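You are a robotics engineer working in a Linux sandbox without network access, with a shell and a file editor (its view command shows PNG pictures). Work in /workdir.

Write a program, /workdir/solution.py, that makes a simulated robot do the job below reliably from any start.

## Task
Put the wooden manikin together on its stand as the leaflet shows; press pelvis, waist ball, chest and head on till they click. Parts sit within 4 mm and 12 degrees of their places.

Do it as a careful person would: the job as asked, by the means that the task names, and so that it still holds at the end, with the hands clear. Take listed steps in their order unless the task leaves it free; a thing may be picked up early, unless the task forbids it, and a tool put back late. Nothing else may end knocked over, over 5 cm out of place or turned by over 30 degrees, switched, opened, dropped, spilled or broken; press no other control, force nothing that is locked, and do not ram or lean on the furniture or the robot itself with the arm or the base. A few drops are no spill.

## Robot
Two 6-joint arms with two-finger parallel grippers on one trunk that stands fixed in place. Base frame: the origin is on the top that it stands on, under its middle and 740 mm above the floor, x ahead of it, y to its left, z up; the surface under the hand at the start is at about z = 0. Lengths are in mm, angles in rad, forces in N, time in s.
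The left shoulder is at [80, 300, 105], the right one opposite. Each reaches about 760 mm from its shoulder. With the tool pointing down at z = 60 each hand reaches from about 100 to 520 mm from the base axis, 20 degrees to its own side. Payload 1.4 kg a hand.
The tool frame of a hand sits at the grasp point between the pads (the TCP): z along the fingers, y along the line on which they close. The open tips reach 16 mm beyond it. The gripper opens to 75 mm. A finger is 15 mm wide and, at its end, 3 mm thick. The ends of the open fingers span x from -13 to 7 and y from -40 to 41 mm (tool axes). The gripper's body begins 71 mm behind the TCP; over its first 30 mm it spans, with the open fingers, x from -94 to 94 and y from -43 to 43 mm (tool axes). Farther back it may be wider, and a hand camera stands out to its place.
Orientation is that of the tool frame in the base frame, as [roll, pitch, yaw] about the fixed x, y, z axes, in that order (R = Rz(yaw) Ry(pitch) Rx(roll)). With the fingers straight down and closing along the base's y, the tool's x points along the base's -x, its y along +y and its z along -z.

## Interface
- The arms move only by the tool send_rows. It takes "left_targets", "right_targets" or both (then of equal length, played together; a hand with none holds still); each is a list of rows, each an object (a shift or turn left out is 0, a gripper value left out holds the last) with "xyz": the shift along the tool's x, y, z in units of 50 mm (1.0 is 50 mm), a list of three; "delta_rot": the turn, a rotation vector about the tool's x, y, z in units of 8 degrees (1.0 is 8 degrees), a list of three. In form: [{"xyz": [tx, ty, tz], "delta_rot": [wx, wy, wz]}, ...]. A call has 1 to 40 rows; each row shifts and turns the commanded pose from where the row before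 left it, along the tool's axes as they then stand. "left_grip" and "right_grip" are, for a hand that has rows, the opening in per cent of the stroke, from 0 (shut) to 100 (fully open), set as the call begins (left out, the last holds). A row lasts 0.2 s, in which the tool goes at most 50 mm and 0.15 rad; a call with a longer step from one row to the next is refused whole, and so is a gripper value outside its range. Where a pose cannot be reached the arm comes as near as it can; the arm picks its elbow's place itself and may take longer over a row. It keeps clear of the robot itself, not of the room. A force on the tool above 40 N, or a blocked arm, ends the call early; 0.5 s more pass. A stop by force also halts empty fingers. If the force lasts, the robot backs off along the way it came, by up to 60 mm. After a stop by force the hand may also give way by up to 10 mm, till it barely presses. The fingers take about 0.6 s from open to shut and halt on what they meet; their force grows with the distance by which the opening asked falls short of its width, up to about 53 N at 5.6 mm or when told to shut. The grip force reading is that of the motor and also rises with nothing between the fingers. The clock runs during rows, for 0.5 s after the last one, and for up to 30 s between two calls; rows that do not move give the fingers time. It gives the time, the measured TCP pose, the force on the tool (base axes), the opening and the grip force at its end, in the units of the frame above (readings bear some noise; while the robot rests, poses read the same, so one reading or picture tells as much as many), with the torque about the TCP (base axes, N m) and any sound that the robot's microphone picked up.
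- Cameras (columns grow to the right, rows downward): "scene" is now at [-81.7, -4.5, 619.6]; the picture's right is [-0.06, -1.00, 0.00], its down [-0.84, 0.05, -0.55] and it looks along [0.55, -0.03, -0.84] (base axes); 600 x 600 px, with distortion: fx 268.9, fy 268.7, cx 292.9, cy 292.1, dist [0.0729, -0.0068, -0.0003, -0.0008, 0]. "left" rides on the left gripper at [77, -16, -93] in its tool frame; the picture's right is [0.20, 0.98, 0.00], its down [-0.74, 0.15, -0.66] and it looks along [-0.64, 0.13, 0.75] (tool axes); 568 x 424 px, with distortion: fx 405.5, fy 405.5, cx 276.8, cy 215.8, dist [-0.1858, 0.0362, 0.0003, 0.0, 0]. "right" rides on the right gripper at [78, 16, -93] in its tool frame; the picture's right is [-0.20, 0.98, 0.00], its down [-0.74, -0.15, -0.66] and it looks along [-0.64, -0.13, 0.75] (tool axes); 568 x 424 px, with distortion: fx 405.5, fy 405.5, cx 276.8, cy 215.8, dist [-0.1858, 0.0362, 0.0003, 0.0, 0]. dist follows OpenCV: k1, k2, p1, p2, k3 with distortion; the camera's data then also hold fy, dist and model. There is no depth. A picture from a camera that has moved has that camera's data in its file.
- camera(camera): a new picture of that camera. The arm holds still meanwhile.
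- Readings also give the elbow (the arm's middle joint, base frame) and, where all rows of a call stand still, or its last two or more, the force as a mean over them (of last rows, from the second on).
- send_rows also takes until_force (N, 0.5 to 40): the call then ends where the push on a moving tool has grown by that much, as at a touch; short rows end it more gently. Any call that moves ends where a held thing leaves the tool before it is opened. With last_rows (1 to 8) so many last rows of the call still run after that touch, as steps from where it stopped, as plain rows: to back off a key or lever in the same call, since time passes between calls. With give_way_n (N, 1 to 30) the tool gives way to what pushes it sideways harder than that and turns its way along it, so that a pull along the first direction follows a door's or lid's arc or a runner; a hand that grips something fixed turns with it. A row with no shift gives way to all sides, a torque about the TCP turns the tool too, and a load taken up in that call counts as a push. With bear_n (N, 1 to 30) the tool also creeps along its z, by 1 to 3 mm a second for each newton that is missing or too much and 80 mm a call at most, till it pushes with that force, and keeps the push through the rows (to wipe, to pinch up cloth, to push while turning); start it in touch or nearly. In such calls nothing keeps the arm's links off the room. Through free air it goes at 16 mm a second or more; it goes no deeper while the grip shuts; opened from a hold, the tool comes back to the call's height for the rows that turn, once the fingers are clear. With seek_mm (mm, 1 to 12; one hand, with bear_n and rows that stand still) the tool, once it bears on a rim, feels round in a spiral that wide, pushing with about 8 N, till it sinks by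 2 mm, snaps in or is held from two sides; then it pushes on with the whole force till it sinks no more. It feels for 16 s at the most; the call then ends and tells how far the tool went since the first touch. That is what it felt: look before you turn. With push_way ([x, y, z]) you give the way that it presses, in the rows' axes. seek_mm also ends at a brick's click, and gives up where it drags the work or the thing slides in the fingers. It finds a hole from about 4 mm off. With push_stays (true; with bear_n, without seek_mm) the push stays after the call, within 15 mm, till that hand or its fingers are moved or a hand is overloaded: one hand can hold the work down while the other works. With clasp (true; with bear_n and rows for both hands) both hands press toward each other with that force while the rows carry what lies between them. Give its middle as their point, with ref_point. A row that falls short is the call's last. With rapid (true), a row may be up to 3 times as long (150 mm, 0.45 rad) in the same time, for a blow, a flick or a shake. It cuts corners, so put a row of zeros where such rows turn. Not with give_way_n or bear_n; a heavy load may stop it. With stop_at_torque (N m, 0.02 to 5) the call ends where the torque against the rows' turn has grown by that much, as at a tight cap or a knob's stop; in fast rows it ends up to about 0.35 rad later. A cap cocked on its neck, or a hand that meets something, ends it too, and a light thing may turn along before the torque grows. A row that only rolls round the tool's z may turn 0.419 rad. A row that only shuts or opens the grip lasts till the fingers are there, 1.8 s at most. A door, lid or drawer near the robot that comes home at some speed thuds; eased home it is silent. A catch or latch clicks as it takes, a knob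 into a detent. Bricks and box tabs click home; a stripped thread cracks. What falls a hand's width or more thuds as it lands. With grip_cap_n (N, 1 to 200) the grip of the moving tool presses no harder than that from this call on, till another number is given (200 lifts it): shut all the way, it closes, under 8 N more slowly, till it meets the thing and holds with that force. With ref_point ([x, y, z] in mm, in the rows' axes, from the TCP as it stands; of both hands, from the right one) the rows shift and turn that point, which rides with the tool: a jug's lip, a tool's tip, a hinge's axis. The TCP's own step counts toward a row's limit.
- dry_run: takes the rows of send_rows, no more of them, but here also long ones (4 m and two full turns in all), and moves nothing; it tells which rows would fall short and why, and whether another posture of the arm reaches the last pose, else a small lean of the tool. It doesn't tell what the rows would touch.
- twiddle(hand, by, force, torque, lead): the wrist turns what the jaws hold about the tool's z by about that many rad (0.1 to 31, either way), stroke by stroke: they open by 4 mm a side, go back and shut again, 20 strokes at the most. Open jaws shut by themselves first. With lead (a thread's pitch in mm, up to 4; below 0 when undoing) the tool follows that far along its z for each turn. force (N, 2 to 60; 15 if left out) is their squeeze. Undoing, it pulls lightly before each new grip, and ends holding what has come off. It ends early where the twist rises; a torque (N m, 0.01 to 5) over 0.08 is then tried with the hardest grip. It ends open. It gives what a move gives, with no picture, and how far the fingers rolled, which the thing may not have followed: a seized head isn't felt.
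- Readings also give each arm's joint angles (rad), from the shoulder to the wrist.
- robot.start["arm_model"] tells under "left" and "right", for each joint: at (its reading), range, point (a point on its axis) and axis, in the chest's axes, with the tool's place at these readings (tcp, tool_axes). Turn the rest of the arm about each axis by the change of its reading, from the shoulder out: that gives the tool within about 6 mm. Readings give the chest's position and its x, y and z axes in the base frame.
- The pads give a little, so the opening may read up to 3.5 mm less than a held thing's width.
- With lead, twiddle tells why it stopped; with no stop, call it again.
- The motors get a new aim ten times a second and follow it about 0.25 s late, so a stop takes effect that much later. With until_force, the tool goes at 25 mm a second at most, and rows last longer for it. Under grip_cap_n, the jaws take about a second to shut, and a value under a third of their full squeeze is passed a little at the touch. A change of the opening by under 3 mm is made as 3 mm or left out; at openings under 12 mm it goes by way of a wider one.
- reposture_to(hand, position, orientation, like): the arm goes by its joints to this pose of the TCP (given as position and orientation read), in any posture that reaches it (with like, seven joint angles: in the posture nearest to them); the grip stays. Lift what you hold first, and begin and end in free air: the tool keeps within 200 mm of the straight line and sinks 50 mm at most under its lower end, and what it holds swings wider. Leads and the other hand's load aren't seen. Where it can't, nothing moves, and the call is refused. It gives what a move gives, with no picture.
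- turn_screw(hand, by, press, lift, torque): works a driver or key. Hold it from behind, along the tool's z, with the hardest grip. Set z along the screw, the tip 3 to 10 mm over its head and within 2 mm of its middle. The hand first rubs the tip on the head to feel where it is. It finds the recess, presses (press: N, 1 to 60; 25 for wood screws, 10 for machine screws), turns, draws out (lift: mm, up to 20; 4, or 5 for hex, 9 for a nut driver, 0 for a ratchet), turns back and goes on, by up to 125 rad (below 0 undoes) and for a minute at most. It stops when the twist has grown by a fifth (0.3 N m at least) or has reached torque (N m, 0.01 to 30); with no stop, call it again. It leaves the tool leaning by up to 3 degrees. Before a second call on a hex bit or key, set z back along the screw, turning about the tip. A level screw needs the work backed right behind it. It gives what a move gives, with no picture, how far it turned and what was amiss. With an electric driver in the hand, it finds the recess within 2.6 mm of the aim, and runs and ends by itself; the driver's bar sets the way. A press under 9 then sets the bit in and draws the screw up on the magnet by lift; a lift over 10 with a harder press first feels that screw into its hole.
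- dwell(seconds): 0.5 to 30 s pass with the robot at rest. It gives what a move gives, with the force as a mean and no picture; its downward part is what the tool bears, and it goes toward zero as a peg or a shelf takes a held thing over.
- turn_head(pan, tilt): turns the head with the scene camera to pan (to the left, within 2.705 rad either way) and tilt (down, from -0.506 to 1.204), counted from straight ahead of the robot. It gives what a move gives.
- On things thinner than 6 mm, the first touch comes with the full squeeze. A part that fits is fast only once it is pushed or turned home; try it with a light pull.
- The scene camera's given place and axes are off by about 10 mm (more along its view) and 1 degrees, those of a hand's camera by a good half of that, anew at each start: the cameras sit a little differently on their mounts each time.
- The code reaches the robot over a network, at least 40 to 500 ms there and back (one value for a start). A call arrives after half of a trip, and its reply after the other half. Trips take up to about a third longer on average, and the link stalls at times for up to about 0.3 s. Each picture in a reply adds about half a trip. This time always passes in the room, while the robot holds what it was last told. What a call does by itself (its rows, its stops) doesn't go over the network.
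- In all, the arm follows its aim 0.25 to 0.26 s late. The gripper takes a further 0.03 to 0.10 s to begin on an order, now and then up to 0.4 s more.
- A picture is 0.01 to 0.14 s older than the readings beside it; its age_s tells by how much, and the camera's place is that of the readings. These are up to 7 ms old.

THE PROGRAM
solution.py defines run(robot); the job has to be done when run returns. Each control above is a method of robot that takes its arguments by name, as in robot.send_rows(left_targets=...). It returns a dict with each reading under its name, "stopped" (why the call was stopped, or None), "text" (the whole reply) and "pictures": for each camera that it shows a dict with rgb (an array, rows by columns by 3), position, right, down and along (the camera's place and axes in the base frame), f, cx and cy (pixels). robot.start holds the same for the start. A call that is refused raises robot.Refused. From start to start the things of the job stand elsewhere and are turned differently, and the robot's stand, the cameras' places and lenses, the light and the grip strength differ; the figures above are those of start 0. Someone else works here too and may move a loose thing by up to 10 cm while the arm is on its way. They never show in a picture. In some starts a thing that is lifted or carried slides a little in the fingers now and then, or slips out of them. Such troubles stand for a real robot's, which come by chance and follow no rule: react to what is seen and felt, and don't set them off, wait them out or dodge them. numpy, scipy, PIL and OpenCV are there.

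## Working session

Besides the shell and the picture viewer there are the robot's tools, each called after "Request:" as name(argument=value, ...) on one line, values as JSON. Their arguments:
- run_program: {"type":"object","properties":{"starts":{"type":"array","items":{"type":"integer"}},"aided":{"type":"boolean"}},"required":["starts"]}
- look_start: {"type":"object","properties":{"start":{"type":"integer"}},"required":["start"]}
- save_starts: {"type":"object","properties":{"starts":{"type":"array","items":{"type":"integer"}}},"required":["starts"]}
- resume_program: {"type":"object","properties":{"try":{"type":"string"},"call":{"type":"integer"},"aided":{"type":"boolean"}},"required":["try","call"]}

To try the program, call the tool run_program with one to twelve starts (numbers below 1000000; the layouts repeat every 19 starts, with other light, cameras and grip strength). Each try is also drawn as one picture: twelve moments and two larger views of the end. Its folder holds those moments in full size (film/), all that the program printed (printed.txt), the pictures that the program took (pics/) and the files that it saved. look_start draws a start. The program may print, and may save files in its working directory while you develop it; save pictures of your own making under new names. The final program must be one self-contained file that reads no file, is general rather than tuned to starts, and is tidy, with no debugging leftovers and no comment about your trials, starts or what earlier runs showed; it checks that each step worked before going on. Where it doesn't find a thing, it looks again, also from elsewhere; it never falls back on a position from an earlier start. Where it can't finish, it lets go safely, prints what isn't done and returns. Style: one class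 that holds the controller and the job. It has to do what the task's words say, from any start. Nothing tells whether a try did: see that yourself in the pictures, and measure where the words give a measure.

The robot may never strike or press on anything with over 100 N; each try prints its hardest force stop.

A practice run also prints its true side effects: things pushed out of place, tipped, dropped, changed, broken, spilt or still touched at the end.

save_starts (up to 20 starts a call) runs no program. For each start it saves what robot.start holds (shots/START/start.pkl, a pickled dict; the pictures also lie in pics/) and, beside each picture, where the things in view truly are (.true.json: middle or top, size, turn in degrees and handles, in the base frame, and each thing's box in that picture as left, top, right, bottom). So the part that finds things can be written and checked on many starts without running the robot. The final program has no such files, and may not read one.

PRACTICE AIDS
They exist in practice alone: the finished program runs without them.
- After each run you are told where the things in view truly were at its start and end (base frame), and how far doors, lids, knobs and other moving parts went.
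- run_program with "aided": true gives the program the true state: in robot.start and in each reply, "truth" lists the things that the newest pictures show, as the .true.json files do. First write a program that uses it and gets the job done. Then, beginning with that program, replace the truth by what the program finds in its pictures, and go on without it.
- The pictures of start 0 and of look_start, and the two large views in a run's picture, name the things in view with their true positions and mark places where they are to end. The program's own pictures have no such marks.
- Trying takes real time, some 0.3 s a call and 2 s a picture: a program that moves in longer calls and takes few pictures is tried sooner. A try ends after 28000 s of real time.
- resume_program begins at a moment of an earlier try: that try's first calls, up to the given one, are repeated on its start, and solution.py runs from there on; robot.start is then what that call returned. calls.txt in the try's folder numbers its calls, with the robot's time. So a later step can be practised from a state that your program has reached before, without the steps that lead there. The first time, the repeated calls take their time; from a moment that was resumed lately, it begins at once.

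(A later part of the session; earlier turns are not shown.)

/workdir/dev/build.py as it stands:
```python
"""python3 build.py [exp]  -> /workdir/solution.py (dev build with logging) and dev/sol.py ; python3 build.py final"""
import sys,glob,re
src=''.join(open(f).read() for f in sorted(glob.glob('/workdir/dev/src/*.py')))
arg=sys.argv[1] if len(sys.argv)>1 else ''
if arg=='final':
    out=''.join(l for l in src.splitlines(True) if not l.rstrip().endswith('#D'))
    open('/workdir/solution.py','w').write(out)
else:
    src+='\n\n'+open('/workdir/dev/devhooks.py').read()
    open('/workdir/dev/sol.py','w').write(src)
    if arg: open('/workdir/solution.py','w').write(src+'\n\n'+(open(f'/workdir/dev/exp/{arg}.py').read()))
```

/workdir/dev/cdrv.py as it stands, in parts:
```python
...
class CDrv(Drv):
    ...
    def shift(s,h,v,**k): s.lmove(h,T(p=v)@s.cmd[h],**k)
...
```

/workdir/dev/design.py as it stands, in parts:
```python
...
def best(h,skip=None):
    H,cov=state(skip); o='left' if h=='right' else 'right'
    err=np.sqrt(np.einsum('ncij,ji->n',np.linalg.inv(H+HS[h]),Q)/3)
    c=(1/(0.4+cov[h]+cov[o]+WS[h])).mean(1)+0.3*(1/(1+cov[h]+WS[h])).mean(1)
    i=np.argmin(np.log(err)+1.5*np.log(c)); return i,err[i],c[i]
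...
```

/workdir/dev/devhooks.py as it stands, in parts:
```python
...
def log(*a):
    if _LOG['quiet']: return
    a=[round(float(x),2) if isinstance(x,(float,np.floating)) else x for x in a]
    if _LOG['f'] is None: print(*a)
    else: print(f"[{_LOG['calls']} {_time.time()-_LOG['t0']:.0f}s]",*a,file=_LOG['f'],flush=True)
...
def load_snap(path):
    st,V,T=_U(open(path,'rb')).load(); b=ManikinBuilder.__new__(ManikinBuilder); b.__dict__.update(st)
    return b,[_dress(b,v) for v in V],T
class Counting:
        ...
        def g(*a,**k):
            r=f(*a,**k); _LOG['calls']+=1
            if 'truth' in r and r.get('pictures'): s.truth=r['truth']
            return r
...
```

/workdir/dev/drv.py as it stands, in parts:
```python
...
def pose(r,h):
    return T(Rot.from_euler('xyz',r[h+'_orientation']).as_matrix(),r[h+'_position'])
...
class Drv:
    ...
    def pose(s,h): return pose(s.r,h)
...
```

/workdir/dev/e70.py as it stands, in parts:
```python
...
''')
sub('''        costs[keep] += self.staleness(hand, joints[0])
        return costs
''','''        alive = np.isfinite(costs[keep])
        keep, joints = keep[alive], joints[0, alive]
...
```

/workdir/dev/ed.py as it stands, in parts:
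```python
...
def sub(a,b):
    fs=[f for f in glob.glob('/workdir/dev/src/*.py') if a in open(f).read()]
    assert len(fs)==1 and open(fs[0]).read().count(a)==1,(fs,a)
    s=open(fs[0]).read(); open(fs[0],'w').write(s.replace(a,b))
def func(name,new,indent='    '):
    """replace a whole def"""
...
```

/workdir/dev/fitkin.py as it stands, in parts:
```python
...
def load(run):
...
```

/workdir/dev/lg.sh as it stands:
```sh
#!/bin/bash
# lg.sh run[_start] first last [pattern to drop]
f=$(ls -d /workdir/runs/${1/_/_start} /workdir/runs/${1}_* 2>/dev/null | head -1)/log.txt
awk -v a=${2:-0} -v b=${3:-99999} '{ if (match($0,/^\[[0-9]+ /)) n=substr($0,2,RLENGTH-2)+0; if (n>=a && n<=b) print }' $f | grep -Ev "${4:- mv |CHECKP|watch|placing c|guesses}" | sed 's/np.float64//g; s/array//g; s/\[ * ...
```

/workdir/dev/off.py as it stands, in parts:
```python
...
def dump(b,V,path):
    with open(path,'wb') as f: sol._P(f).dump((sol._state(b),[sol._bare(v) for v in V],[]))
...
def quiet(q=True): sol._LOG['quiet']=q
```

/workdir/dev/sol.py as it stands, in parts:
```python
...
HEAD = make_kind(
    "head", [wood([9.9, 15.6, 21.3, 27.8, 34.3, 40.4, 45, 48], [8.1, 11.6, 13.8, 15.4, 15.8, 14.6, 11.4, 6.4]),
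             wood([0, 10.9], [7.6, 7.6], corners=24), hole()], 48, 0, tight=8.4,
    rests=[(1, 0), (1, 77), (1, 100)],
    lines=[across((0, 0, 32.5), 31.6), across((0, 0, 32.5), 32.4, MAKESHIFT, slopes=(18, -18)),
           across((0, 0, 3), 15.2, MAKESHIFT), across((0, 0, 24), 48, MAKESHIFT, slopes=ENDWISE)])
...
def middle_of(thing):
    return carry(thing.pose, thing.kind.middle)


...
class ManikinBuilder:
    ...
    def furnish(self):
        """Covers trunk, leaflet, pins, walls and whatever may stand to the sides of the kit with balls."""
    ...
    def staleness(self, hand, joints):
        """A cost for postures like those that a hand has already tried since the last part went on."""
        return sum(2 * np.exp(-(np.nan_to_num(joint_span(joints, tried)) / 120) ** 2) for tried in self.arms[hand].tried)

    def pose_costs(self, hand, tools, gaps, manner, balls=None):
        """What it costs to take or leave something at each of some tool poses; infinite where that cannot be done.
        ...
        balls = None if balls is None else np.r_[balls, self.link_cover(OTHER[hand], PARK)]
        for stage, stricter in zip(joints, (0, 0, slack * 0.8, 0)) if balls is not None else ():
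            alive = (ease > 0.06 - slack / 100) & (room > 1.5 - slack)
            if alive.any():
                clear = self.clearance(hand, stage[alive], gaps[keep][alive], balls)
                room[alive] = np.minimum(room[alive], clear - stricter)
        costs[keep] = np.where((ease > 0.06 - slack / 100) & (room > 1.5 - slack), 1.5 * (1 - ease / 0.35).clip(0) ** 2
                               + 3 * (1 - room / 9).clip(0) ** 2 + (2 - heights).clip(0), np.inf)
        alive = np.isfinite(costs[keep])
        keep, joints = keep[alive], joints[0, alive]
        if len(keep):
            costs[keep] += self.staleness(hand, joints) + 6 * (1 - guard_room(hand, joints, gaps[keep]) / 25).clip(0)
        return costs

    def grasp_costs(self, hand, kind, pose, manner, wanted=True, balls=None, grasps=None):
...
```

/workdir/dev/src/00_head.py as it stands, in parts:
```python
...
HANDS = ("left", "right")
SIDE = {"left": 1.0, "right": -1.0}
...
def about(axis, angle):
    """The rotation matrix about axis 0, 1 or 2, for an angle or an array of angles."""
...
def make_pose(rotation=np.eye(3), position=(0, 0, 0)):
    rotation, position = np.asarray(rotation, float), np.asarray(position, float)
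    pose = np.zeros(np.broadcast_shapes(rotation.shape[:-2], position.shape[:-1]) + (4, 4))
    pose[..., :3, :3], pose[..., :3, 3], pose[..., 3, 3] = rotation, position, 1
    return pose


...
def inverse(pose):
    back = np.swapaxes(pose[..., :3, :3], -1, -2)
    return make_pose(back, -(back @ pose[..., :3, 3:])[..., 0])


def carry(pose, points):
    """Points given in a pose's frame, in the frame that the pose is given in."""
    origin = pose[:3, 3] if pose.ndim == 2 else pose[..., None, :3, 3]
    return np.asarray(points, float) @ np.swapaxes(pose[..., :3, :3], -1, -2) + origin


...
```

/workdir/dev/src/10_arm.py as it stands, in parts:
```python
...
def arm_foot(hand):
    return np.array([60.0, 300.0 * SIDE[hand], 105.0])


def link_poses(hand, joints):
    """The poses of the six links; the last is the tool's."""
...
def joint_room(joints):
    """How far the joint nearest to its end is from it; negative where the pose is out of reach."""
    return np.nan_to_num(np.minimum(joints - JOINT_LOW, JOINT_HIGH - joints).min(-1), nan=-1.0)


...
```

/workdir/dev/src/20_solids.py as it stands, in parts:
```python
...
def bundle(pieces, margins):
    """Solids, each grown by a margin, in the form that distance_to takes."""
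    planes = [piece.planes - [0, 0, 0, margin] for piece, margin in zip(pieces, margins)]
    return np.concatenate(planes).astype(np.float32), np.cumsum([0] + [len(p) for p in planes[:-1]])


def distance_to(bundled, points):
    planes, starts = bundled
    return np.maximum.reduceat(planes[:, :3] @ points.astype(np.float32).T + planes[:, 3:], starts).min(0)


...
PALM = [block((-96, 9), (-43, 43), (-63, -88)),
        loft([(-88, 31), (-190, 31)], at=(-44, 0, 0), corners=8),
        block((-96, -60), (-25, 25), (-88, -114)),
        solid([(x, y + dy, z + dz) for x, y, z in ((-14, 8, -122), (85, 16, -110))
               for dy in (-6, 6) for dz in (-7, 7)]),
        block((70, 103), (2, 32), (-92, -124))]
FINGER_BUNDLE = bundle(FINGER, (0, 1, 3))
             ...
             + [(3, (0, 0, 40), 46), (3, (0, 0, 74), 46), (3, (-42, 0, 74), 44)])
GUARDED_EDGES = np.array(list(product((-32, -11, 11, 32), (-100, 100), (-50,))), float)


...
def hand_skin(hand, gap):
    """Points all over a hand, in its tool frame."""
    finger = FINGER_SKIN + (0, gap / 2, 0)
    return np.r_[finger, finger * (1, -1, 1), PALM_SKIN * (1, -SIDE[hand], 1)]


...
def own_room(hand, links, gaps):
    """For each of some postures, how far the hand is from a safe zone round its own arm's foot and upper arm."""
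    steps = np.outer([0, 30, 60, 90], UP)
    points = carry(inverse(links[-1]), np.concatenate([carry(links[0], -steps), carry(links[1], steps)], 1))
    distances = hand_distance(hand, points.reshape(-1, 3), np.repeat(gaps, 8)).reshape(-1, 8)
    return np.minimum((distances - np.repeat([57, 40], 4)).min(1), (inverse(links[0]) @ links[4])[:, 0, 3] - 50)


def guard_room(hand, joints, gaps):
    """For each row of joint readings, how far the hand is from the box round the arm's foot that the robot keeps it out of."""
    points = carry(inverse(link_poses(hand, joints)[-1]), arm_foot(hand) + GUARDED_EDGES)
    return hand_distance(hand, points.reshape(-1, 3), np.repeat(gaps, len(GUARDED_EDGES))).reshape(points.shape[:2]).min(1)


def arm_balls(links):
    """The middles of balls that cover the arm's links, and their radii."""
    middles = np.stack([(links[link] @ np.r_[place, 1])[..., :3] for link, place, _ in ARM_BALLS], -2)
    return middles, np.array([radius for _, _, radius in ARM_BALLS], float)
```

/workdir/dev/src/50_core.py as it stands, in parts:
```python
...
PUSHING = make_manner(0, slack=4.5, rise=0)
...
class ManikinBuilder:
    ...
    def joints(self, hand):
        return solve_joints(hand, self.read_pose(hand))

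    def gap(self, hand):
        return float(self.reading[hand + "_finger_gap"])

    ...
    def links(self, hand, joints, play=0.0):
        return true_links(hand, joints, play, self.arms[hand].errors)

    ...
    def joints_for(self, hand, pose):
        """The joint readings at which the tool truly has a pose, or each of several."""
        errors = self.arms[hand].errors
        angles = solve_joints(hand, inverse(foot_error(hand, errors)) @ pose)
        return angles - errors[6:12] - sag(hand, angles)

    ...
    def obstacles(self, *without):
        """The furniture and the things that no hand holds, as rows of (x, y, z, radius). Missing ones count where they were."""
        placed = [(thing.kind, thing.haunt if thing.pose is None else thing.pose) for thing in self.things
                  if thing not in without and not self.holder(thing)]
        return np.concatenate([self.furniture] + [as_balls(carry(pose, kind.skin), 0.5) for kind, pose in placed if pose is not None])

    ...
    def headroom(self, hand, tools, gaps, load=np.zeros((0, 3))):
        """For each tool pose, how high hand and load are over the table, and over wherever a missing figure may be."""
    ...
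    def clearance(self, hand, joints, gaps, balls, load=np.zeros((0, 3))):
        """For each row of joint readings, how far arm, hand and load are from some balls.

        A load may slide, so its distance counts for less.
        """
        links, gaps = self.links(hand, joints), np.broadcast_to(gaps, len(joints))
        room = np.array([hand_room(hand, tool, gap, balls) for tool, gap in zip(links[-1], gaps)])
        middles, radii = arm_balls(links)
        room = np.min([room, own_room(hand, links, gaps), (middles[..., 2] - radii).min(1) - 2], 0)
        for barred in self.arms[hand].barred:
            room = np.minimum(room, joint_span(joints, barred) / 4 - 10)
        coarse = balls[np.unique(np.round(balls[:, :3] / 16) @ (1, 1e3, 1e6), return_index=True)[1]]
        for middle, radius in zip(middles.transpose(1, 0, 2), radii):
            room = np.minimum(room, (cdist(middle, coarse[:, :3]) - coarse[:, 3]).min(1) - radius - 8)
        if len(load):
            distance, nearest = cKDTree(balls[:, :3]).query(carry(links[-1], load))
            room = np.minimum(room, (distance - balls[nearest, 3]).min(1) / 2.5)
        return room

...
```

```bash
cd /workdir/dev; cat > t68.py <<'E'
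from t30 import *
np.set_printoptions(precision=1,suppress=True,linewidth=200)
for p in ('050_start116/ck_0538','049_start97/ck_0470',sorted(glob.glob('/workdir/runs/050_start116/ck_*'))[-1][14:-4]):
    b,_,_=load_snap(f'/workdir/runs/{p}.pkl'); t=next(t for t in b.things if t.kind is HEAD); h='left'
    print(p,middle_of(t),t.pose[:3,2],'feet',[arm_foot(k)+b.arms[k].errors[12:15] for k in HANDS])
    tools=((t.pose@HEAD.spins)[None]@HEAD.grasps.poses[:,None]).reshape(-1,4,4); W=np.repeat(HEAD.grasps.widths,30); worth=np.repeat(HEAD.grasps.worth,30)
    q=b.joints_for(h,tools); ok=np.nonzero((joint_room(q)>0.06)&(b.headroom(h,tools,W+10)>0.4)&(worth>-3))[0]
    L=b.links(h,q[ok]); B,R=arm_balls(L)
    mast=np.linalg.norm(B[...,:2],axis=-1).min(1)
    f=arm_foot('right')+b.arms['right'].errors[12:15]; box=[]
    for T,w in zip(L[-1],W[ok]):
        P=carry(T,hand_skin(h,w+10))-f*(1,1,0)
        d=np.c_[np.abs(P[:,0])-36,np.abs(P[:,1])-100,P[:,2]-67]
        box.append(min((np.linalg.norm(d.clip(0),axis=1)+d.max(1).clip(max=0)).min(),np.linalg.norm(P[:,:2],axis=1).min()-50))
    box=np.array(box); print(len(ok),np.percentile(mast,[0,50,100]),np.percentile(box,[0,50,100]))
    for k in (-np.minimum(box,(mast-80)/2)).argsort()[:5]: print('   ',np.degrees(q[ok[k]]),mast[k].round(),box[k].round(),tools[ok[k],:3,2],tools[ok[k],:3,1],W[ok[k]],worth[ok[k]])
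E
./r t68.py; W=150 ./lg.sh 050_66 613 9999 | grep -E "PLAN|LEFT|SETBACK|miss|down|seated|press|in hand"
```

```text
050_start116/ck_0538 [ 119.9 -267.2   13.7] [-0.6  0.8  0.2] feet [array([ 58.1, 302. , 101.8]), array([  61.8, -302.1,  101.9])]
21 [46.1 66.8 99.2] [-46.3 -25.9 -11.9]
    [80.4 54.2 47.5 48.8 85.8 32.2] 99.0 -12.0 [ 0.  -0.4 -0.9] [ 0.7  0.6 -0.3] 31.6 -1.2
    [81.6 47.3 61.5 36.7 89.8 33.2] 94.0 -14.0 [ 0.1 -0.5 -0.9] [ 0.7  0.6 -0.3] 31.6 -1.2
    [82.9 42.3 72.1 26.2 94.  34. ] 88.0 -17.0 [ 0.2 -0.6 -0.8] [ 0.7  0.6 -0.3] 31.6 -1.2
    [84.3 38.6 80.9 16.3 98.4 34.4] 79.0 -20.0 [ 0.3 -0.6 -0.7] [ 0.7  0.6 -0.3] 31.6 -1.2
    [ 85.7  36.   88.5   6.7 103.   34.3] 73.0 -23.0 [ 0.3 -0.7 -0.7] [ 0.7  0.6 -0.3] 31.6 -1.2
049_start97/ck_0470 [ 119.4 -267.7   13.5] [-0.6  0.8  0.3] feet [array([ 58. , 301.7, 101. ]), array([  61.7, -301.7,  101. ])]
28 [ 41.   61.9 102.2] [-48.4 -26.9 -10.9]
    [79.8 54.  48.2 48.2 83.8 32.9] 102.0 -11.0 [ 0.  -0.4 -0.9] [ 0.7  0.6 -0.3] 31.6 -1.2
    [81.  47.1 62.  36.3 87.9 34.1] 97.0 -13.0 [ 0.1 -0.5 -0.9] [ 0.7  0.6 -0.3] 31.6 -1.2
    [82.3 42.2 72.5 25.9 92.2 35. ] 91.0 -16.0 [ 0.2 -0.6 -0.8] [ 0.7  0.6 -0.3] 31.6 -1.2
    [83.7 38.5 81.2 16.2 96.7 35.6] 82.0 -18.0 [ 0.2 -0.6 -0.8] [ 0.7  0.6 -0.3] 31.6 -1.2
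    [ 85.2  35.8  88.7   6.7 101.4  35.7] 76.0 -22.0 [ 0.3 -0.7 -0.7] [ 0.7  0.6 -0.3] 31.6 -1.2
050_start116/ck_0803 [ 102.2 -215.4   14.5] [-0.9  0.5  0.2] feet [array([ 58.1, 302. , 101.8]), array([  61.8, -302.1,  101.9])]
93 [  2.5  72.7 138.2] [-31.2 -23.8 -16.3]
    [ 78.5  60.8  33.8  69.9  62.1 -36.6] 110.0 -16.0 [-0.4 -0.3 -0.9] [ 0.9 -0.5 -0.2] 48.0 -2.7
    [ 78.5  60.8  33.8  69.9  62.1 -36.6] 110.0 -16.0 [-0.4 -0.3 -0.9] [ 0.9 -0.5 -0.2] 48.0 -2.7
    [ 78.5  60.8  33.8  69.9  62.1 -36.6] 110.0 -16.0 [-0.4 -0.3 -0.9] [ 0.9 -0.5 -0.2] 48.0 -2.7
    [ 78.5  60.8  33.8  69.9  62.1 -36.6] 110.0 -16.0 [-0.4 -0.3 -0.9] [ 0.9 -0.5 -0.2] 48.0 -2.7
    [ 78.5  60.8  33.8  69.9  62.1 -36.6] 110.0 -16.0 [-0.4 -0.3 -0.9] [ 0.9 -0.5 -0.2] 48.0 -2.7
[613 2173s] LEFT left arm [-0.38 0.2 0.28 -2.21 0.16 0.51] 0.55 171 False
[613 2179s] PLAN arm right fit 9 10.21 [412.49 -418.56 144.52] 15.8 [5.33 33.02 -29.1 ] [-0.48 -0.72 -0.5 ]
[625 2203s] in hand [0.64 0.56 0.21 -0.36 -0.78 -0.54] 0.5 110 side 0.49
[630 2223s] in hand [-0.12 -0.24 0.37 0.78 -0.13 0.64] 0.5 175 side 0.65 ((0.75), 248, ([-1. , -0. , -1. , 0. , 0.1, 0.8]))
[630 2223s] miss [1.63 5.42 -32.51 -0.81 0.36 0.2 ]
[635 2234s] in hand [0.2 -0.02 -0.33 -0.73 0.36 -0.44] 0.47 156 side 0.66 ((0.73), 297, ([-0.3, 0.4, -0.7, 0. , 0.1, 0.1]))
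[635 2234s] miss [0.23 1.53 0.14 0.37 -0.26 0.73]
[636 2238s] down [-0.57 -0.26 11.09] 0
[637 2241s] down [0.03 0.25 8.84] 0
[638 2245s] down [-0.03 0.26 7.7 ] 0
[639 2252s] down [-0.04 0.81 -0.01] 0
[641 2257s] in hand [-0.63 -0.52 0.38 1.19 -0.86 0.22] 0.41 129 side 0.54 ((0.73), 288, ([-0.1, 0.3, -1.2, 0. , 0.1, -0.3]))
[641 2258s] seated [-0.62 0.18 0.82]
[646 2273s] SETBACK the right arm stopped: out of reach
[646 2277s] PLAN arm right fit 9 5.24 [321.74 -217.4 273.64] 18.6 [4.85 27.51 6.34] [-0.44 -0.61 -0.66]
[656 2297s] in hand [0.43 1.32 -0.89 -2.12 1.43 -1.86] 0.59 100 side 0.48
[660 2312s] in hand [0.32 0.27 0.31 1.16 -0.09 0.19] 0.64 171 side 0.24 ((0.73), 398, ([0.4, -0.7, -0.3, -0.2, -0.1, -1. ]))
[660 2312s] miss [-1.43 -0.01 -20.87 -1.48 -0.07 -0.98]
[663 2317s] in hand [-0.13 0.08 0.16 0.13 0.06 -0.17] 0.66 161 side 0.42 ((0.71), 394, ([-0.5, 0.3, -0.3, -0.2, -0. , -0.3]))
[663 2317s] miss [-0.29 0.76 1.23 -0.57 -0.33 0.24]
[664 2319s] down [0.07 -0.07 10.33] 0
[665 2324s] down [-0.54 -0.21 6.86] 0
[666 2331s] down [0.12 -0.45 6.38] 1
[667 2338s] down [0.33 -0.2 5.91] 2
[668 2347s] down [0.69 0.02 5.49] 3
[669 2358s] down [3.67 -0.16 4.94] 4
[671 2363s] in hand [-1.96 -1.47 3.41 12.84 5.14 4.93] 0.58 139 side 0.38 ((0.59), 423, ([-2.3, -0.3, -1.8, -0.1, 0.3, 2.2]))
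[671 2364s] seated [1.72 -0.78 9.97]
[674 2399s] in hand [-0.06 0.05 0.02 -1.31 -0.17 1.53] 0.61 172 side -0.34 ((0.52), 401, ([0.1, -1.2, -0.1, -0.2, 0.1, 1.2]))
[674 2399s] miss [0.43 0.72 -8. -11.63 -5.16 -1.53]
[678 2416s] in hand [-0.03 -0.04 0.17 0.3 -0.27 -0.41] 0.64 159 side -0.18 ((0.53), 444, ([1.7, 0.3, -0.3, -0.2, 0. , 2.7]))
[678 2417s] miss [2.62 0.5 1.61 -0.58 -0.21 3.07]
[682 2422s] in hand [0.15 0.43 -0.16 0.12 0.02 0.28] 0.62 160 side -0.21 ((0.52), 450, ([0.4, 0.3, -0.4, -0.2, -0. , 0.4]))
[682 2423s] miss [0.3 -0.27 0.09 0.01 -0.06 0.1 ]
[683 2425s] down [-0.54 0.12 10.82] 0
[684 2429s] down [0.13 0.15 9.54] 0
[685 2435s] down [0.01 0.47 4.58] 0
[686 2439s] down [0.19 0.02 0.16] 0
[688 2443s] in hand [0.07 -0.34 -0.03 0.09 -0.05 -0.16] 0.59 143 side -0.27 ((0.51), 387, ([-0. , -0.3, -0.5, -0.2, -0.1, -0.2]))
[688 2443s] seated [0.61 -0.08 0.16]
[693 2454s] LEFT right arm [0.67 0.09 0.49 2.26 0.34 2. ] 0.65 149 False
[693 2464s] PLAN head right put down 15 2.27 [428.28 -332.64 16.37] 31.6 [-2.94 0. 36.55] [0.59 -0. -0.81]
[703 2490s] in hand [1.5 0.08 2.18 0.03 -4.72 0.22] 0.34 66 side 0.04
[706 2549s] in hand [2.54 -0.95 -0.7 -0.7 -3.32 0.17] 0.56 64 side 0.6
[713 2573s] PLAN head right fit 15 0.41 [300.16 72.06 9.66] 31.6 [-0.79 0.17 33.09] [0.79 -0.17 -0.59]
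[723 2595s] in hand [-0.85 -0.65 0.46 -1.15 1.63 -0.14] 0.43 89 side 0.01
[727 2629s] in hand [0.62 0.16 -0.31 0.22 -1.13 -0.33] 0.62 147 side 0.02 ((0.65), 150, ([1.3, 1.7, -0.2, -0.1, -0.1, 1. ]))
[727 2629s] miss [0.22 2.42 -27.82 0.15 0.66 -0. ]
[732 2641s] in hand [0.27 -0.34 -0.22 -0.03 0.09 0.75] 0.65 145 side -0.29 ((0.59), 340, ([1. , 0.5, -0.7, 0. , -0.2, 0.7]))
[732 2641s] miss [-0.2 -0.8 -0.85 0.22 -0.23 0. ]
[733 2646s] down [-1.17 -0.06 12.31] 0
[734 2650s] down [-0.48 0.31 9.11] 0
[735 2655s] down [0.3 -0. 8.67] 1
[736 2661s] down [0.91 -0.04 7.64] 0
[738 2663s] in hand [-0.28 0.15 0.46 0.08 0.34 0.39] 0.66 144 side -0.14 ((0.54), 361, ([0.1, 0.5, -1. , 0.2, -0.2, 0.2]))
[738 2663s] seated [0.16 0.26 8.32]
[739 2667s] press [0. 0. 0.] [0.04 0.22 8.4 ] [-0.94, -1.5, -1.14] False
[740 2673s] press [0.02 0.11 4. ] [-0.92 -0.06 6.53] [1.31, -0.01, 5.83] False
[741 2677s] press [-0.46 -0.03 7. ] [-0.26 0.47 5.85] [-0.83, 0.08, 5.12] False
[742 2682s] press [-0.13 0.24 10. ] [-1.7 0.74 4.53] [0.16, -1.1, 8.12] False
[743 2686s] press [-0.85 0.37 13. ] [-1.62 0.37 0.17] [0.76, 0.81, 11.98] True
[749 2701s] LEFT head [0.35 -0.04 0.15 -1.16 0.39 -0.01] 0.72 151 True
```

```bash
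cd /workdir/dev; cat > t69.py <<'E'
from t30 import *
import re
np.set_printoptions(precision=0,suppress=True,linewidth=200)
cks=[int(m) for m in re.findall(r"\[(\d+) \d+s\] SETBACK the right arm stopped",open('/workdir/runs/050_start116/log.txt').read())]
S=[]
for c in cks:
    try: b,_,_=load_snap(f'/workdir/runs/050_start116/ck_{c:04d}.pkl')
    except FileNotFoundError: continue
    h='right'; q=np.array([b.joints(h),b.arms[h].tried[-1]]); g=np.full(2,b.gap(h)); S.append((h,q[0],g[0],0))
    print(c,np.degrees(q[0]),g[0],guard_room(h,q,g),own_room(h,link_poses(h,q),g))
E,F=pickle.load(open('/workdir/tmp/guard.pkl','rb')); pickle.dump((S+E,F),open('/workdir/tmp/guard2.pkl','wb'))
E
./r t69.py;  W=150 ./lg.sh 050_116 0 538 | sed -n '/LEFT chest/,$p' | grep -E "PLAN|LEFT|SETBACK|miss|down|seated|press|in hand|haunt|search|close|recheck"
```

```text
732 [ 80. -10. 130.  78.  85. -80.] 46.2 [ 4. -3.] [33. 19.]
735 [ 53. -10. 130.  78.  95.  75.] 46.2 [8. 5.] [31. 18.]
740 [ 31.  -8. 136.  72.  85.  54.] 46.2 [24. 21.] [14.  6.]
745 [ 23.   2. 136.  71.  80.  42.] 46.2 [31. 27.] [7. 5.]
750 [ 73. -11. 132.  77.  80. -86.] 46.2 [ 2. -2.] [28. 19.]
753 [ 86.  -9. 131.  76.  89. -74.] 46.2 [ 3. -4.] [31. 20.]
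757 [ 46.  -8. 132.  76.  92.  70.] 46.2 [12. 10.] [29. 18.]
762 [ 31.  -9. 136.  72.  86.  54.] 46.2 [26. 19.] [13.  5.]
765 [ 44. -14. 133.  76.  91.  66.] 46.2 [14.  9.] [25.  9.]
768 [ 89. -15. 132.  77.  88. -75.] 46.2 [ 6. -4.] [28. 15.]
774 [ 32.  -9. 135.  73.  85.  54.] 46.2 [23. 19.] [13.  6.]
777 [ 74. -18. 133.  77.  81. -85.] 46.2 [ 5. -6.] [25. 16.]
782 [ 32.  -9. 135.  73.  85.  54.] 46.2 [22. 19.] [14.  6.]
787 [ 23.   2. 135.  72.  80.  42.] 46.2 [31. 27.] [9. 5.]
790 [ 67. -11. 129.  81. 101.  88.] 46.2 [7. 1.] [30. 20.]
793 [ 59. -11. 130.  79.  98.  81.] 46.2 [5. 1.] [31. 19.]
798 [ 59. -16. 135.  76.  74. -96.] 46.2 [8. 1.] [25. 15.]
803 [ 23.   2. 136.  71.  80.  42.] 46.2 [32. 29.] [8. 5.]
[390 1299s] LEFT chest [0.08 0.21 -0.06 0.7 0.08 0.39] 0.65 217 True
[390 1317s] PLAN arm right fit 9 2.73 [359.24 -212.39 144.15] 18.6 [0.98 26.63 4.49] [-0.12 -0.73 -0.67]
[394 1337s] recheck arm [-0.09 0.02 1.31 0.33 0.47 -0.32] 0.52 92
[398 1340s] close 0.51 121 [0.12 -0.37 -0.21 -0.38 -0.09 0.22] [-0.13 -0.53 -0.23]
[402 1347s] in hand [0.37 -0.74 -0.09 -0.7 -0.79 -0.06] 0.51 95 side -0.32
[406 1371s] in hand [-0.2 0.72 -0.35 0.05 0.14 0.32] 0.55 162 side -0.22 ((0.61), 294, ([0.1, 0.5, 0.1, -0.1, -0. , 1.4]))
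[406 1371s] miss [0.78 1.85 -28.55 0.04 -0.53 0.76]
[411 1380s] in hand [-0.14 -0.03 0.19 -0.19 -0.52 -0.18] 0.47 176 side -0.05 ((0.62), 296, ([-0.1, -0.1, -0.2, -0. , 0.1, 0.3]))
[411 1380s] miss [1.08 0.08 -1.29 0.45 0.33 0.62]
[412 1383s] down [-0.95 -0.09 13.88] 0
[413 1385s] down [0.98 1.54 10.63] 0
[414 1388s] down [0.87 1.57 10.4 ] 1
[415 1391s] down [-0.17 0.31 9.4 ] 0
[416 1394s] down [-0.24 -0.36 2.77] 0
[417 1397s] down [0.01 -0.05 -0.35] 0
[419 1401s] in hand [0.22 -0.5 0.06 -0.13 0.19 -0.3 ] 0.49 155 side -0.14 ((0.59), 283, ([-0. , -0.4, -0.2, -0. , 0. , -0.1]))
[419 1401s] seated [0.57 -0.13 -0.32]
[424 1412s] LEFT right arm [-0.37 -0.12 0.58 1.92 -0.39 0.73] 0.48 159 False
[424 1424s] PLAN arm left fit 9 3.34 [361.72 247.14 144.64] 18.6 [-1.11 26.03 5.05] [0.14 -0.65 -0.74]
[427 1435s] recheck arm [-0.52 0.24 0.66 -0.14 -0.24 0.23] 0.38 90
[431 1438s] close 0.35 116 [0. 0. 0. 0. 0. 0.] [-0.08 -0.53 -0.21]
[435 1445s] in hand [-0.09 -0.05 -1.59 4.63 -1.13 0.63] 0.41 83 side -0.27
[440 1470s] in hand [0.15 -0.8 -0.9 2.68 -0.41 0.45] 0.42 143 side -0.32 ((0.65), 317, ([-0.6, -0.6, -0.8, 0.1, 0.1, 0.1]))
[440 1470s] miss [-0.29 -2.08 -32.04 -2.58 0.12 -0.4 ]
[443 1478s] in hand [0.05 -0.89 -0.23 -1.11 -0.61 0.33] 0.34 125 side -0.57 ((0.62), 311, ([0.1, -0.5, -0.7, 0.1, 0.1, -0.1]))
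[443 1479s] miss [0.38 0.53 0.35 0.28 0.35 -0.67]
[444 1482s] down [-0.52 -0.46 11.07] 0
[445 1484s] down [-0.54 -0.41 8.49] 0
[446 1487s] down [-0.67 -0.17 4.98] 0
[447 1491s] down [-0.29 -0.25 0.08] 0
[449 1495s] in hand [0.06 -0.34 -1.26 4.92 1. 0.13] 0.35 108 side -0.42 ((0.62), 309, ([-0.3, -0.6, -0.1, 0. , 0.2, -0.1]))
[449 1495s] seated [-0.31 -0.19 -1.82]
[454 1505s] LEFT left arm [-0.4 -0.52 0.8 -0.31 -0.67 0.48] 0.31 115 False
[466 1526s] search [268.75 50.09 216.22] 6
[466 1527s] recheck stand [0.09 0.5 -0.04 -0.1 0.14 -1.29] 0.61 1639
[466 1536s] haunt arm 0.54 388 [-0.7 2.37 -0.31 -2.16 -0.49 0.77]
[466 1539s] PLAN arm left fit 9 1.89 [269.12 35. 272.14] 18.6 [-0. 30.2 4.82] [0. -0.85 -0.52]
[468 1548s] recheck arm [-0.16 -0.03 0.43 0.12 0.01 0.38] 0.33 80
[471 1551s] close 0.32 108 [0. 0. 0. 0. 0. 0.] [1.07 -0.42 -2.18]
[475 1559s] in hand [-1.11 -1.01 -0.54 2.69 -1.31 -1.36] 0.11 92 side -0.48
[475 1562s] handover inf put down None
[477 1575s] in hand [-0.33 1.15 -0.66 3.61 -0.88 0.36] 0.8 93 side -0.38
[485 1592s] recheck arm [-2.09 -2.93 -0.2 -0.84 -1.05 -0.08] 0.35 76
[485 1600s] PLAN arm left fit 15 1.86 [363.33 148.3 43.16] 18.6 [-0. 26.62 4.59] [0. -0.73 -0.69]
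[488 1608s] recheck arm [-0.66 -2.06 -0.44 -0.59 0.36 0.26] 0.35 84
[492 1611s] close 0.37 113 [0. 0. 0. 0. 0. 0.] [1.06 0.15 -0.67]
[495 1614s] SETBACK the fingers missed the arm
[508 1655s] search [391.3 195.37 0. ] 6
[508 1656s] haunt arm 0.84 495 [4.82 4.84 -26.44 13.15 -6.15 0.62]
[508 1665s] PLAN arm left fit 15 2.88 [367.49 151.09 16.29] 18.6 [-0.17 28.59 0.93] [0.02 -0.97 -0.23]
[511 1683s] recheck arm [1.01 0.92 0.56 0.86 -0.29 -0.02] 0.81 77
[515 1686s] close 0.78 114 [0.09 0.19 -0.79 0.1 -0.03 0.05] [0.74 0.42 -2.59]
[518 1691s] in hand [0.07 1.22 -1.88 4.2 -2.51 -0.19] 0.83 93 side -0.35
[522 1717s] in hand [0.34 0.3 2.46 -6.37 -0.14 0.89] 0.75 203 side -0.41 ((0.69), 324, ([0.1, 0.7, -0.5, 0. , -0.1, 0.5]))
[522 1717s] miss [0.13 0.92 -34.3 5.96 -0.51 -0.45]
[527 1725s] in hand [0.62 -2.47 0.24 0.1 -0.1 1.19] 0.45 181 side -0.21 ((0.66), 365, ([0.2, -2.4, 0.1, 0. , -0.1, -0. ]))
[527 1725s] miss [-0.2 0.27 1.08 -0.11 -0.5 -1.07]
[528 1729s] down [0.48 -0.31 9.95] 0
[529 1732s] down [0.65 -0.63 9.3 ] 1
[530 1737s] down [-0.06 -0.47 6.08] 0
[531 1741s] down [0.27 -0.07 0.14] 0
[533 1745s] in hand [-0.02 0.42 0.24 -0.13 0.07 -0.13] 0.35 166 side -0.14 ((0.67), 368, ([-0.1, -0.4, 0.6, -0. , -0.2, -0.6]))
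[533 1745s] seated [0.26 0.38 -0.11]
[538 1756s] LEFT left arm [-0.6 0. -0.42 -1.63 -0.69 3.3 ] 0.53 162 False
[538 1792s] PLAN push right [0. 100. 0.] [128.83 -290.83 11.16] [-0.53 -0.24 -0.82]
```

```bash
cd /workdir/dev; cat > t70.py <<'E'
from off import *
quiet()
np.set_printoptions(precision=0,suppress=True,linewidth=220)
EDGE,FREE=pickle.load(open('/workdir/tmp/guard2.pkl','rb'))
src=np.array([e[3] for e in EDGE])
def prep(S): return [(h,inverse(link_poses(h,q)[-1]),g) for h,q,g,_ in S]
NOCAM=bundle(PALM[:3],[5]*3)
def hd(h,p,g):
    x,y,z=p.T
    return np.minimum(distance_to(FINGER_BUNDLE,np.c_[x,np.abs(y)-g/2,z]),distance_to(NOCAM,p))
def d(S,P): return np.array([hd(h,carry(t,P*(1,SIDE[h],1)),g) for h,t,g in S])
G=np.array(list(product(range(20,120,8),range(180,310,10),range(0,100,10))),float)
E,F=d(prep(EDGE),G),d(prep(FREE),G)
r=np.sort(np.r_[E,F],0)[2]
left=np.where(src==0,10.,1.)
for n in range(6):
    hit=(E-r<5)&(r>-3); k=(left@hit).argmax()
    print(G[k],round(r[k],1),[int((hit[:,k]&(left>0)&(src==s)).sum()) for s in range(4)],E[src==0,k]); left=left*~hit[:,k]
for h,q,g,_ in [EDGE[k] for k in (0,1,2,3,6,9,14)]:
    T=link_poses(h,q)[-1]; print(np.degrees(q),carry(T,[(0,g/2,16),(0,-g/2,16),(-95,g/2+22,-52),(-95,-g/2-22,-52)]).ravel())
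E
./r t70.py
```

```text
[ 92. 220.  50.] 9.0 [10, 4, 7, 88] [17. 14. 16. 22. 18. 21. 11. 17. 12. 18. 14. 15. 14. 22. 19. 15. 14. 22. 27. 28. 15. 12. 11. 23. 10. 20. 18. 12. 10. 13.]
[ 76. 210.  50.] 13.8 [9, 3, 0, 10] [19. 20. 33. 39. 16. 17. 23. 35. 24. 15. 32. 19. 32. 38. 14. 17. 21. 39. 18. 20. 23. 22. 27. 16. 26. 17. 36. 26. 26. 30.]
[100. 230.  40.] 6.5 [7, 2, 0, 13] [25. 26.  8.  8. 22. 26. 17.  6. 22. 28.  9. 22.  9.  8. 32. 27. 18.  8. 37. 39. 27. 16. 10. 36. 11. 25.  5. 24. 12.  6.]
[116. 260.  10.] 2.5 [0, 0, 0, 66] [60. 61. 36. 24. 48. 61. 53. 33. 54. 63. 40. 53. 40. 26. 72. 65. 34. 25. 68. 70. 63. 50. 23. 77. 33. 60. 28. 62. 34. 19.]
[116. 280.  20.] -1.9 [0, 0, 2, 29] [57. 63. 45. 40. 58. 64. 56. 44. 55. 66. 45. 59. 46. 40. 71. 64. 53. 40. 87. 89. 60. 49. 41. 75. 43. 62. 34. 59. 43. 35.]
[ 84. 210.  50.] 9.8 [2, 0, 0, 7] [13. 12. 26. 32. 12. 14. 15. 28. 17. 14. 25. 13. 25. 32. 15. 12. 14. 32. 18. 19. 17. 16. 21. 17. 20. 14. 30. 19. 19. 22.]
[ 80. -10. 130.  78.  85. -80.] [ 101. -201.   58.  117. -160.   43.   15. -165.  132.   46.  -86.  103.]
[ 53. -10. 130.  78.  95.  75.] [ 121. -165.   43.  105. -205.   58.  226. -160.  100.  194. -239.  129.]
[ 31.  -8. 136.  72.  85.  54.] [ 129. -182.   30.  113. -223.   41.  243. -194.   64.  210. -276.   84.]
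[ 23.   2. 136.  71.  80.  42.] [ 126. -188.   21.  112. -231.   31.  244. -201.   32.  216. -285.   51.]
[ 46.  -8. 132.  76.  92.  70.] [ 123. -171.   36.  107. -211.   51.  232. -171.   83.  201. -250.  113.]
[ 89. -15. 132.  77.  88. -75.] [  93. -197.   61.  106. -154.   50.   -2. -175.  129.   24.  -91.  108.]
[ 67. -11. 129.  81. 101.  88.] [ 109. -159.   47.   94. -199.   62.  203. -143.  118.  173. -222.  148.]
```

```bash
cd /workdir/dev; cat > t71.py <<'E'
from off import *
from scipy.optimize import minimize
quiet()
np.set_printoptions(precision=0,suppress=True,linewidth=220)
EDGE,FREE=pickle.load(open('/workdir/tmp/guard2.pkl','rb'))
src=np.array([e[3] for e in EDGE])
def prep(S): return np.array([inverse(link_poses(h,q)[-1])@np.diag([1,SIDE[h],1,1]) for h,q,g,_ in S]),np.array([s[2] for s in S])
E,F=prep(EDGE),prep(FREE)
def local(S,c):
    P=carry(S[0],np.array([[c[0],300-c[1],c[2]],[c[0],300+c[1],c[2]]])); P[...,1]=np.abs(P[...,1])-S[1][:,None]/2; return P
def d(S,p):
    P=local(S,p[:3]); B=p[3:].reshape(-1,4)
    return (np.linalg.norm(P[:,:,None]-B[:,:3],axis=-1)-B[:,3]).min((1,2))
w=np.where(src==0,6,1)
def cost(p):
    e,f=d(E,p),d(F,p)
    return (w*np.where(e>0,np.log1p((e.clip(max=25)/1.5)**2),2*np.log1p((e/1.5)**2)-e)).sum()+(-f).clip(0).sum()*2
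rng=np.random.default_rng(0); best=None
for n in range(14):
    p=np.r_[60,65,33, -8,5,-5,70, -35,10,-45,78, -75,10,-60,78.]+rng.normal(0,4,15) if n<6 else best.x+rng.normal(0,2,15)
    r=minimize(cost,p,method='Powell',options=dict(maxfev=6000)); r=minimize(cost,r.x,method='BFGS',options=dict(maxiter=80))
    if best is None or r.fun<best.fun: best=r
e=d(E,best.x); print(best.fun,best.x,'\n',e[src==0],[np.percentile(e[src==k],[5,25,50,75,95]) for k in (1,2,3)],np.sort(d(F,best.x))[:8])
E
./r t71.py
```

```text
2070.81588183261 [ 70.  70.  41.  -1.  -3.  18.  45.   2.  16. -27.  43. -49.   1. -47.  61.] 
 [ 1.  3.  0.  0. -0.  3.  0.  1.  2.  1. -0.  0. -0. -0.  1.  2. -1.  1. 15. 16. -0.  0.  1.  4.  1.  2.  0.  3.  0.  0.] [array([ -1.,  18.,  53., 109., 163.]), array([  0.,  10.,  27.,  55., 390.]), array([-1.,  1.,  9., 28., 55.])] [-6. -1. -1. -0. -0.  0.  0.  0.]
```

```bash
cd /workdir/dev; cat > e72.py <<'E'
from ed import *
func('guard_room','''def guard_room(hand, joints, gaps):
    """For each row of joint readings, how far the fingers are from where the robot stops them short of the arm's plate."""
    points = carry(inverse(link_poses(hand, joints)[-1]), arm_foot(hand) + GUARDED_POINTS)
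    points[..., 1] = np.abs(points[..., 1]) - gaps[:, None] / 2
    return (np.linalg.norm(points[:, :, None] - FINGER_GUARDS[:, :3], axis=-1) - FINGER_GUARDS[:, 3]).min((1, 2))
''')
sub('''GUARDED_EDGES = np.array(list(product((-32, -11, 11, 32), (-100, 100), (-50,))), float)
''','''# The robot keeps two points beside each arm's foot out of some balls round each finger.
GUARDED_POINTS = np.array([(10, -70, -64), (10, 70, -64)])
FINGER_GUARDS = np.array([(-1, -3, 18, 51), (2, 16, -27, 49), (-49, 1, -47, 67), (-85, 10, -58, 62)])
''')
sub('''        alive = np.isfinite(costs[keep])
        keep, joints = keep[alive], joints[0, alive]
        if len(keep):
            costs[keep] += self.staleness(hand, joints) + 6 * (1 - guard_room(hand, joints, gaps[keep]) / 25).clip(0)
        return costs
''','''        costs[keep] += self.staleness(hand, joints[0])
        return costs
''')
sub("np.min([room, own_room(hand, links, gaps), (middles[..., 2] - radii).min(1) - 2], 0)","np.min([room, own_room(hand, links, gaps), guard_room(hand, joints, gaps), (middles[..., 2] - radii).min(1) - 2], 0)")
E
cat ed.py; python3 e72.py; python3 build.py main; grep -n -B3 -A9 "^def guard_room" src/20_solids.py; cat > t72.py <<'E'
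from t30 import *
np.set_printoptions(precision=1,suppress=True,linewidth=220)
EDGE,FREE=pickle.load(open('/workdir/tmp/guard2.pkl','rb'))
g=lambda S:np.array([guard_room(h,q[None],np.array([w]))[0] for h,q,w,_ in S])
print(g(EDGE[:30]),np.sort(g(FREE))[:30])
for p in ('050_start116/ck_0538','049_start97/ck_0470','044_start21/ck_0056','044_start2/ck_0056'):
    b,_=load(f'/workdir/runs/{p}.pkl'); b.furnish(); t=next(t for t in b.things if t.kind is HEAD); h='right'; b.things=[b.figure,t]
    centre=carry(t.pose,HEAD.core.mean(0)); pts=carry(t.pose,HEAD.rough_skin); print(p,centre); N=40000; ch=np.random.default_rng(0)
    for gap in (24,):
      for hd in (70,80,90):
        way=about(2,np.radians(hd))[:,0]
        behind,aside,depth,yaw,lean,pitch=ch.uniform((12,-16,0,-0.5,-0.9,-0.2),(40,16,16,0.5,0.9,0.5),(N,6)).T
        T=make_pose(about(2,np.radians(hd)+yaw)@about(0,np.pi+lean)@about(1,pitch),centre-np.outer(behind,way))@shift(np.c_[0*aside,aside,-depth])
        costs=np.zeros(N); n=[]
        for k,s in enumerate((0,20,45,70,100)):
            keep=np.isfinite(costs)
            costs[keep]+=b.pose_costs(h,shift(way*s)@T[keep],np.full(keep.sum(),gap*1.),PUSHING,b.obstacles(t) if k else b.obstacles()); n.append(int(np.isfinite(costs).sum()))
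        ok=np.nonzero(np.isfinite(costs))[0]; print(' ',gap,hd,n)
        for k in ok[np.abs(aside[ok]).argsort()[:3]]: print('      ',costs[k].round(1),np.r_[behind[k],aside[k],depth[k]],np.degrees([yaw[k],lean[k],pitch[k]]),np.degrees(b.joints_for(h,T[k])).round())
E
./r t72.py
```

```text
import glob
def sub(a,b):
    fs=[f for f in glob.glob('/workdir/dev/src/*.py') if a in open(f).read()]
    assert len(fs)==1 and open(fs[0]).read().count(a)==1,(fs,a)
    s=open(fs[0]).read(); open(fs[0],'w').write(s.replace(a,b))
def func(name,new,indent='    '):
    """replace a whole def"""
    import re
    pat=re.compile(r'^'+indent+'def '+name+r'\(.*?(?=^(?:'+indent+r'def |'+indent+r'# -----|\S)|\Z)',re.S|re.M)
    fs=[f for f in glob.glob('/workdir/dev/src/*.py') if pat.search(open(f).read())]
    assert len(fs)==1,(fs,name)
    s=open(fs[0]).read(); m=pat.search(s); old=m.group(0); tail=old[len(old.rstrip('\n')):]
    open(fs[0],'w').write(s[:m.start()]+(new.strip('\n')+tail if new else '')+s[m.end():])
140-    return np.minimum((distances - np.repeat([57, 40], 4)).min(1), (inverse(links[0]) @ links[4])[:, 0, 3] - 50)
141-
142-
143:def guard_room(hand, joints, gaps):
144-    """For each row of joint readings, how far the hand is from the box round the arm's foot that the robot keeps it out of."""
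145-    points = carry(inverse(link_poses(hand, joints)[-1]), arm_foot(hand) + GUARDED_EDGES)
146-    return hand_distance(hand, points.reshape(-1, 3), np.repeat(gaps, len(GUARDED_EDGES))).reshape(points.shape[:2]).min(1)
147-
148-
149-def arm_balls(links):
150-    """The middles of balls that cover the arm's links, and their radii."""
151-    middles = np.stack([(links[link] @ np.r_[place, 1])[..., :3] for link, place, _ in ARM_BALLS], -2)
152-    return middles, np.array([radius for _, _, radius in ARM_BALLS], float)
[ 4.2  8.3 24.3 31.5  1.6  3.4 12.4 25.7 13.6  6.3 22.8  4.7 22.2 30.7  6.9  4.6  7.9 31.6 10.3 10.6  8.6  7.8 13.6  7.7 12.7  2.3 28.3 14.8 11.8 18. ] [-9.8 -3.7 -2.3 -2.2 -0.7  2.8  3.1  4.3  4.3  6.   6.5  6.7  6.8  6.8  7.2  7.5  8.9  9.7 10.  10.4 11.5 13.  13.6 13.7 13.9 14.9 15.9 17.  17.1 17.2]
050_start116/ck_0538 [ 117.9 -264.5   14.5]
  24 70 [0, 0, 0, 0, 0]
  24 80 [0, 0, 0, 0, 0]
  24 90 [0, 0, 0, 0, 0]
049_start97/ck_0470 [ 117.5 -265.    14.4]
  24 70 [0, 0, 0, 0, 0]
  24 80 [0, 0, 0, 0, 0]
  24 90 [0, 0, 0, 0, 0]
044_start21/ck_0056 [ 117.5 -265.7   13.8]
  24 70 [0, 0, 0, 0, 0]
  24 80 [0, 0, 0, 0, 0]
  24 90 [0, 0, 0, 0, 0]
044_start2/ck_0056 [ 117.9 -265.6   14.3]
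  24 70 [0, 0, 0, 0, 0]
  24 80 [0, 0, 0, 0, 0]
  24 90 [0, 0, 0, 0, 0]Traceback (most recent call last):
  File "/workdir/dev/e72.py", line 2, in <module>
    func('guard_room','''def guard_room(hand, joints, gaps):
    ~~~~^^^^^^^^^^^^^^^^^^^^^^^^^^^^^^^^^^^^^^^^^^^^^^^^^^^^
        """For each row of joint readings, how far the fingers are from where the robot stops them short of the arm's plate."""
        ^^^^^^^^^^^^^^^^^^^^^^^^^^^^^^^^^^^^^^^^^^^^^^^^^^^^^^^^^^^^^^^^^^^^^^^^^^^^^^^^^^^^^^^^^^^^^^^^^^^^^^^^^^^^^^^^^^^^^^^
    ...<2 lines>...
        return (np.linalg.norm(points[:, :, None] - FINGER_GUARDS[:, :3], axis=-1) - FINGER_GUARDS[:, 3]).min((1, 2))
        ^^^^^^^^^^^^^^^^^^^^^^^^^^^^^^^^^^^^^^^^^^^^^^^^^^^^^^^^^^^^^^^^^^^^^^^^^^^^^^^^^^^^^^^^^^^^^^^^^^^^^^^^^^^^^
    ''')
    ^^^^
  File "/workdir/dev/ed.py", line 11, in func
    assert len(fs)==1,(fs,name)
           ^^^^^^^^^^
AssertionError: ([], 'guard_room')
```

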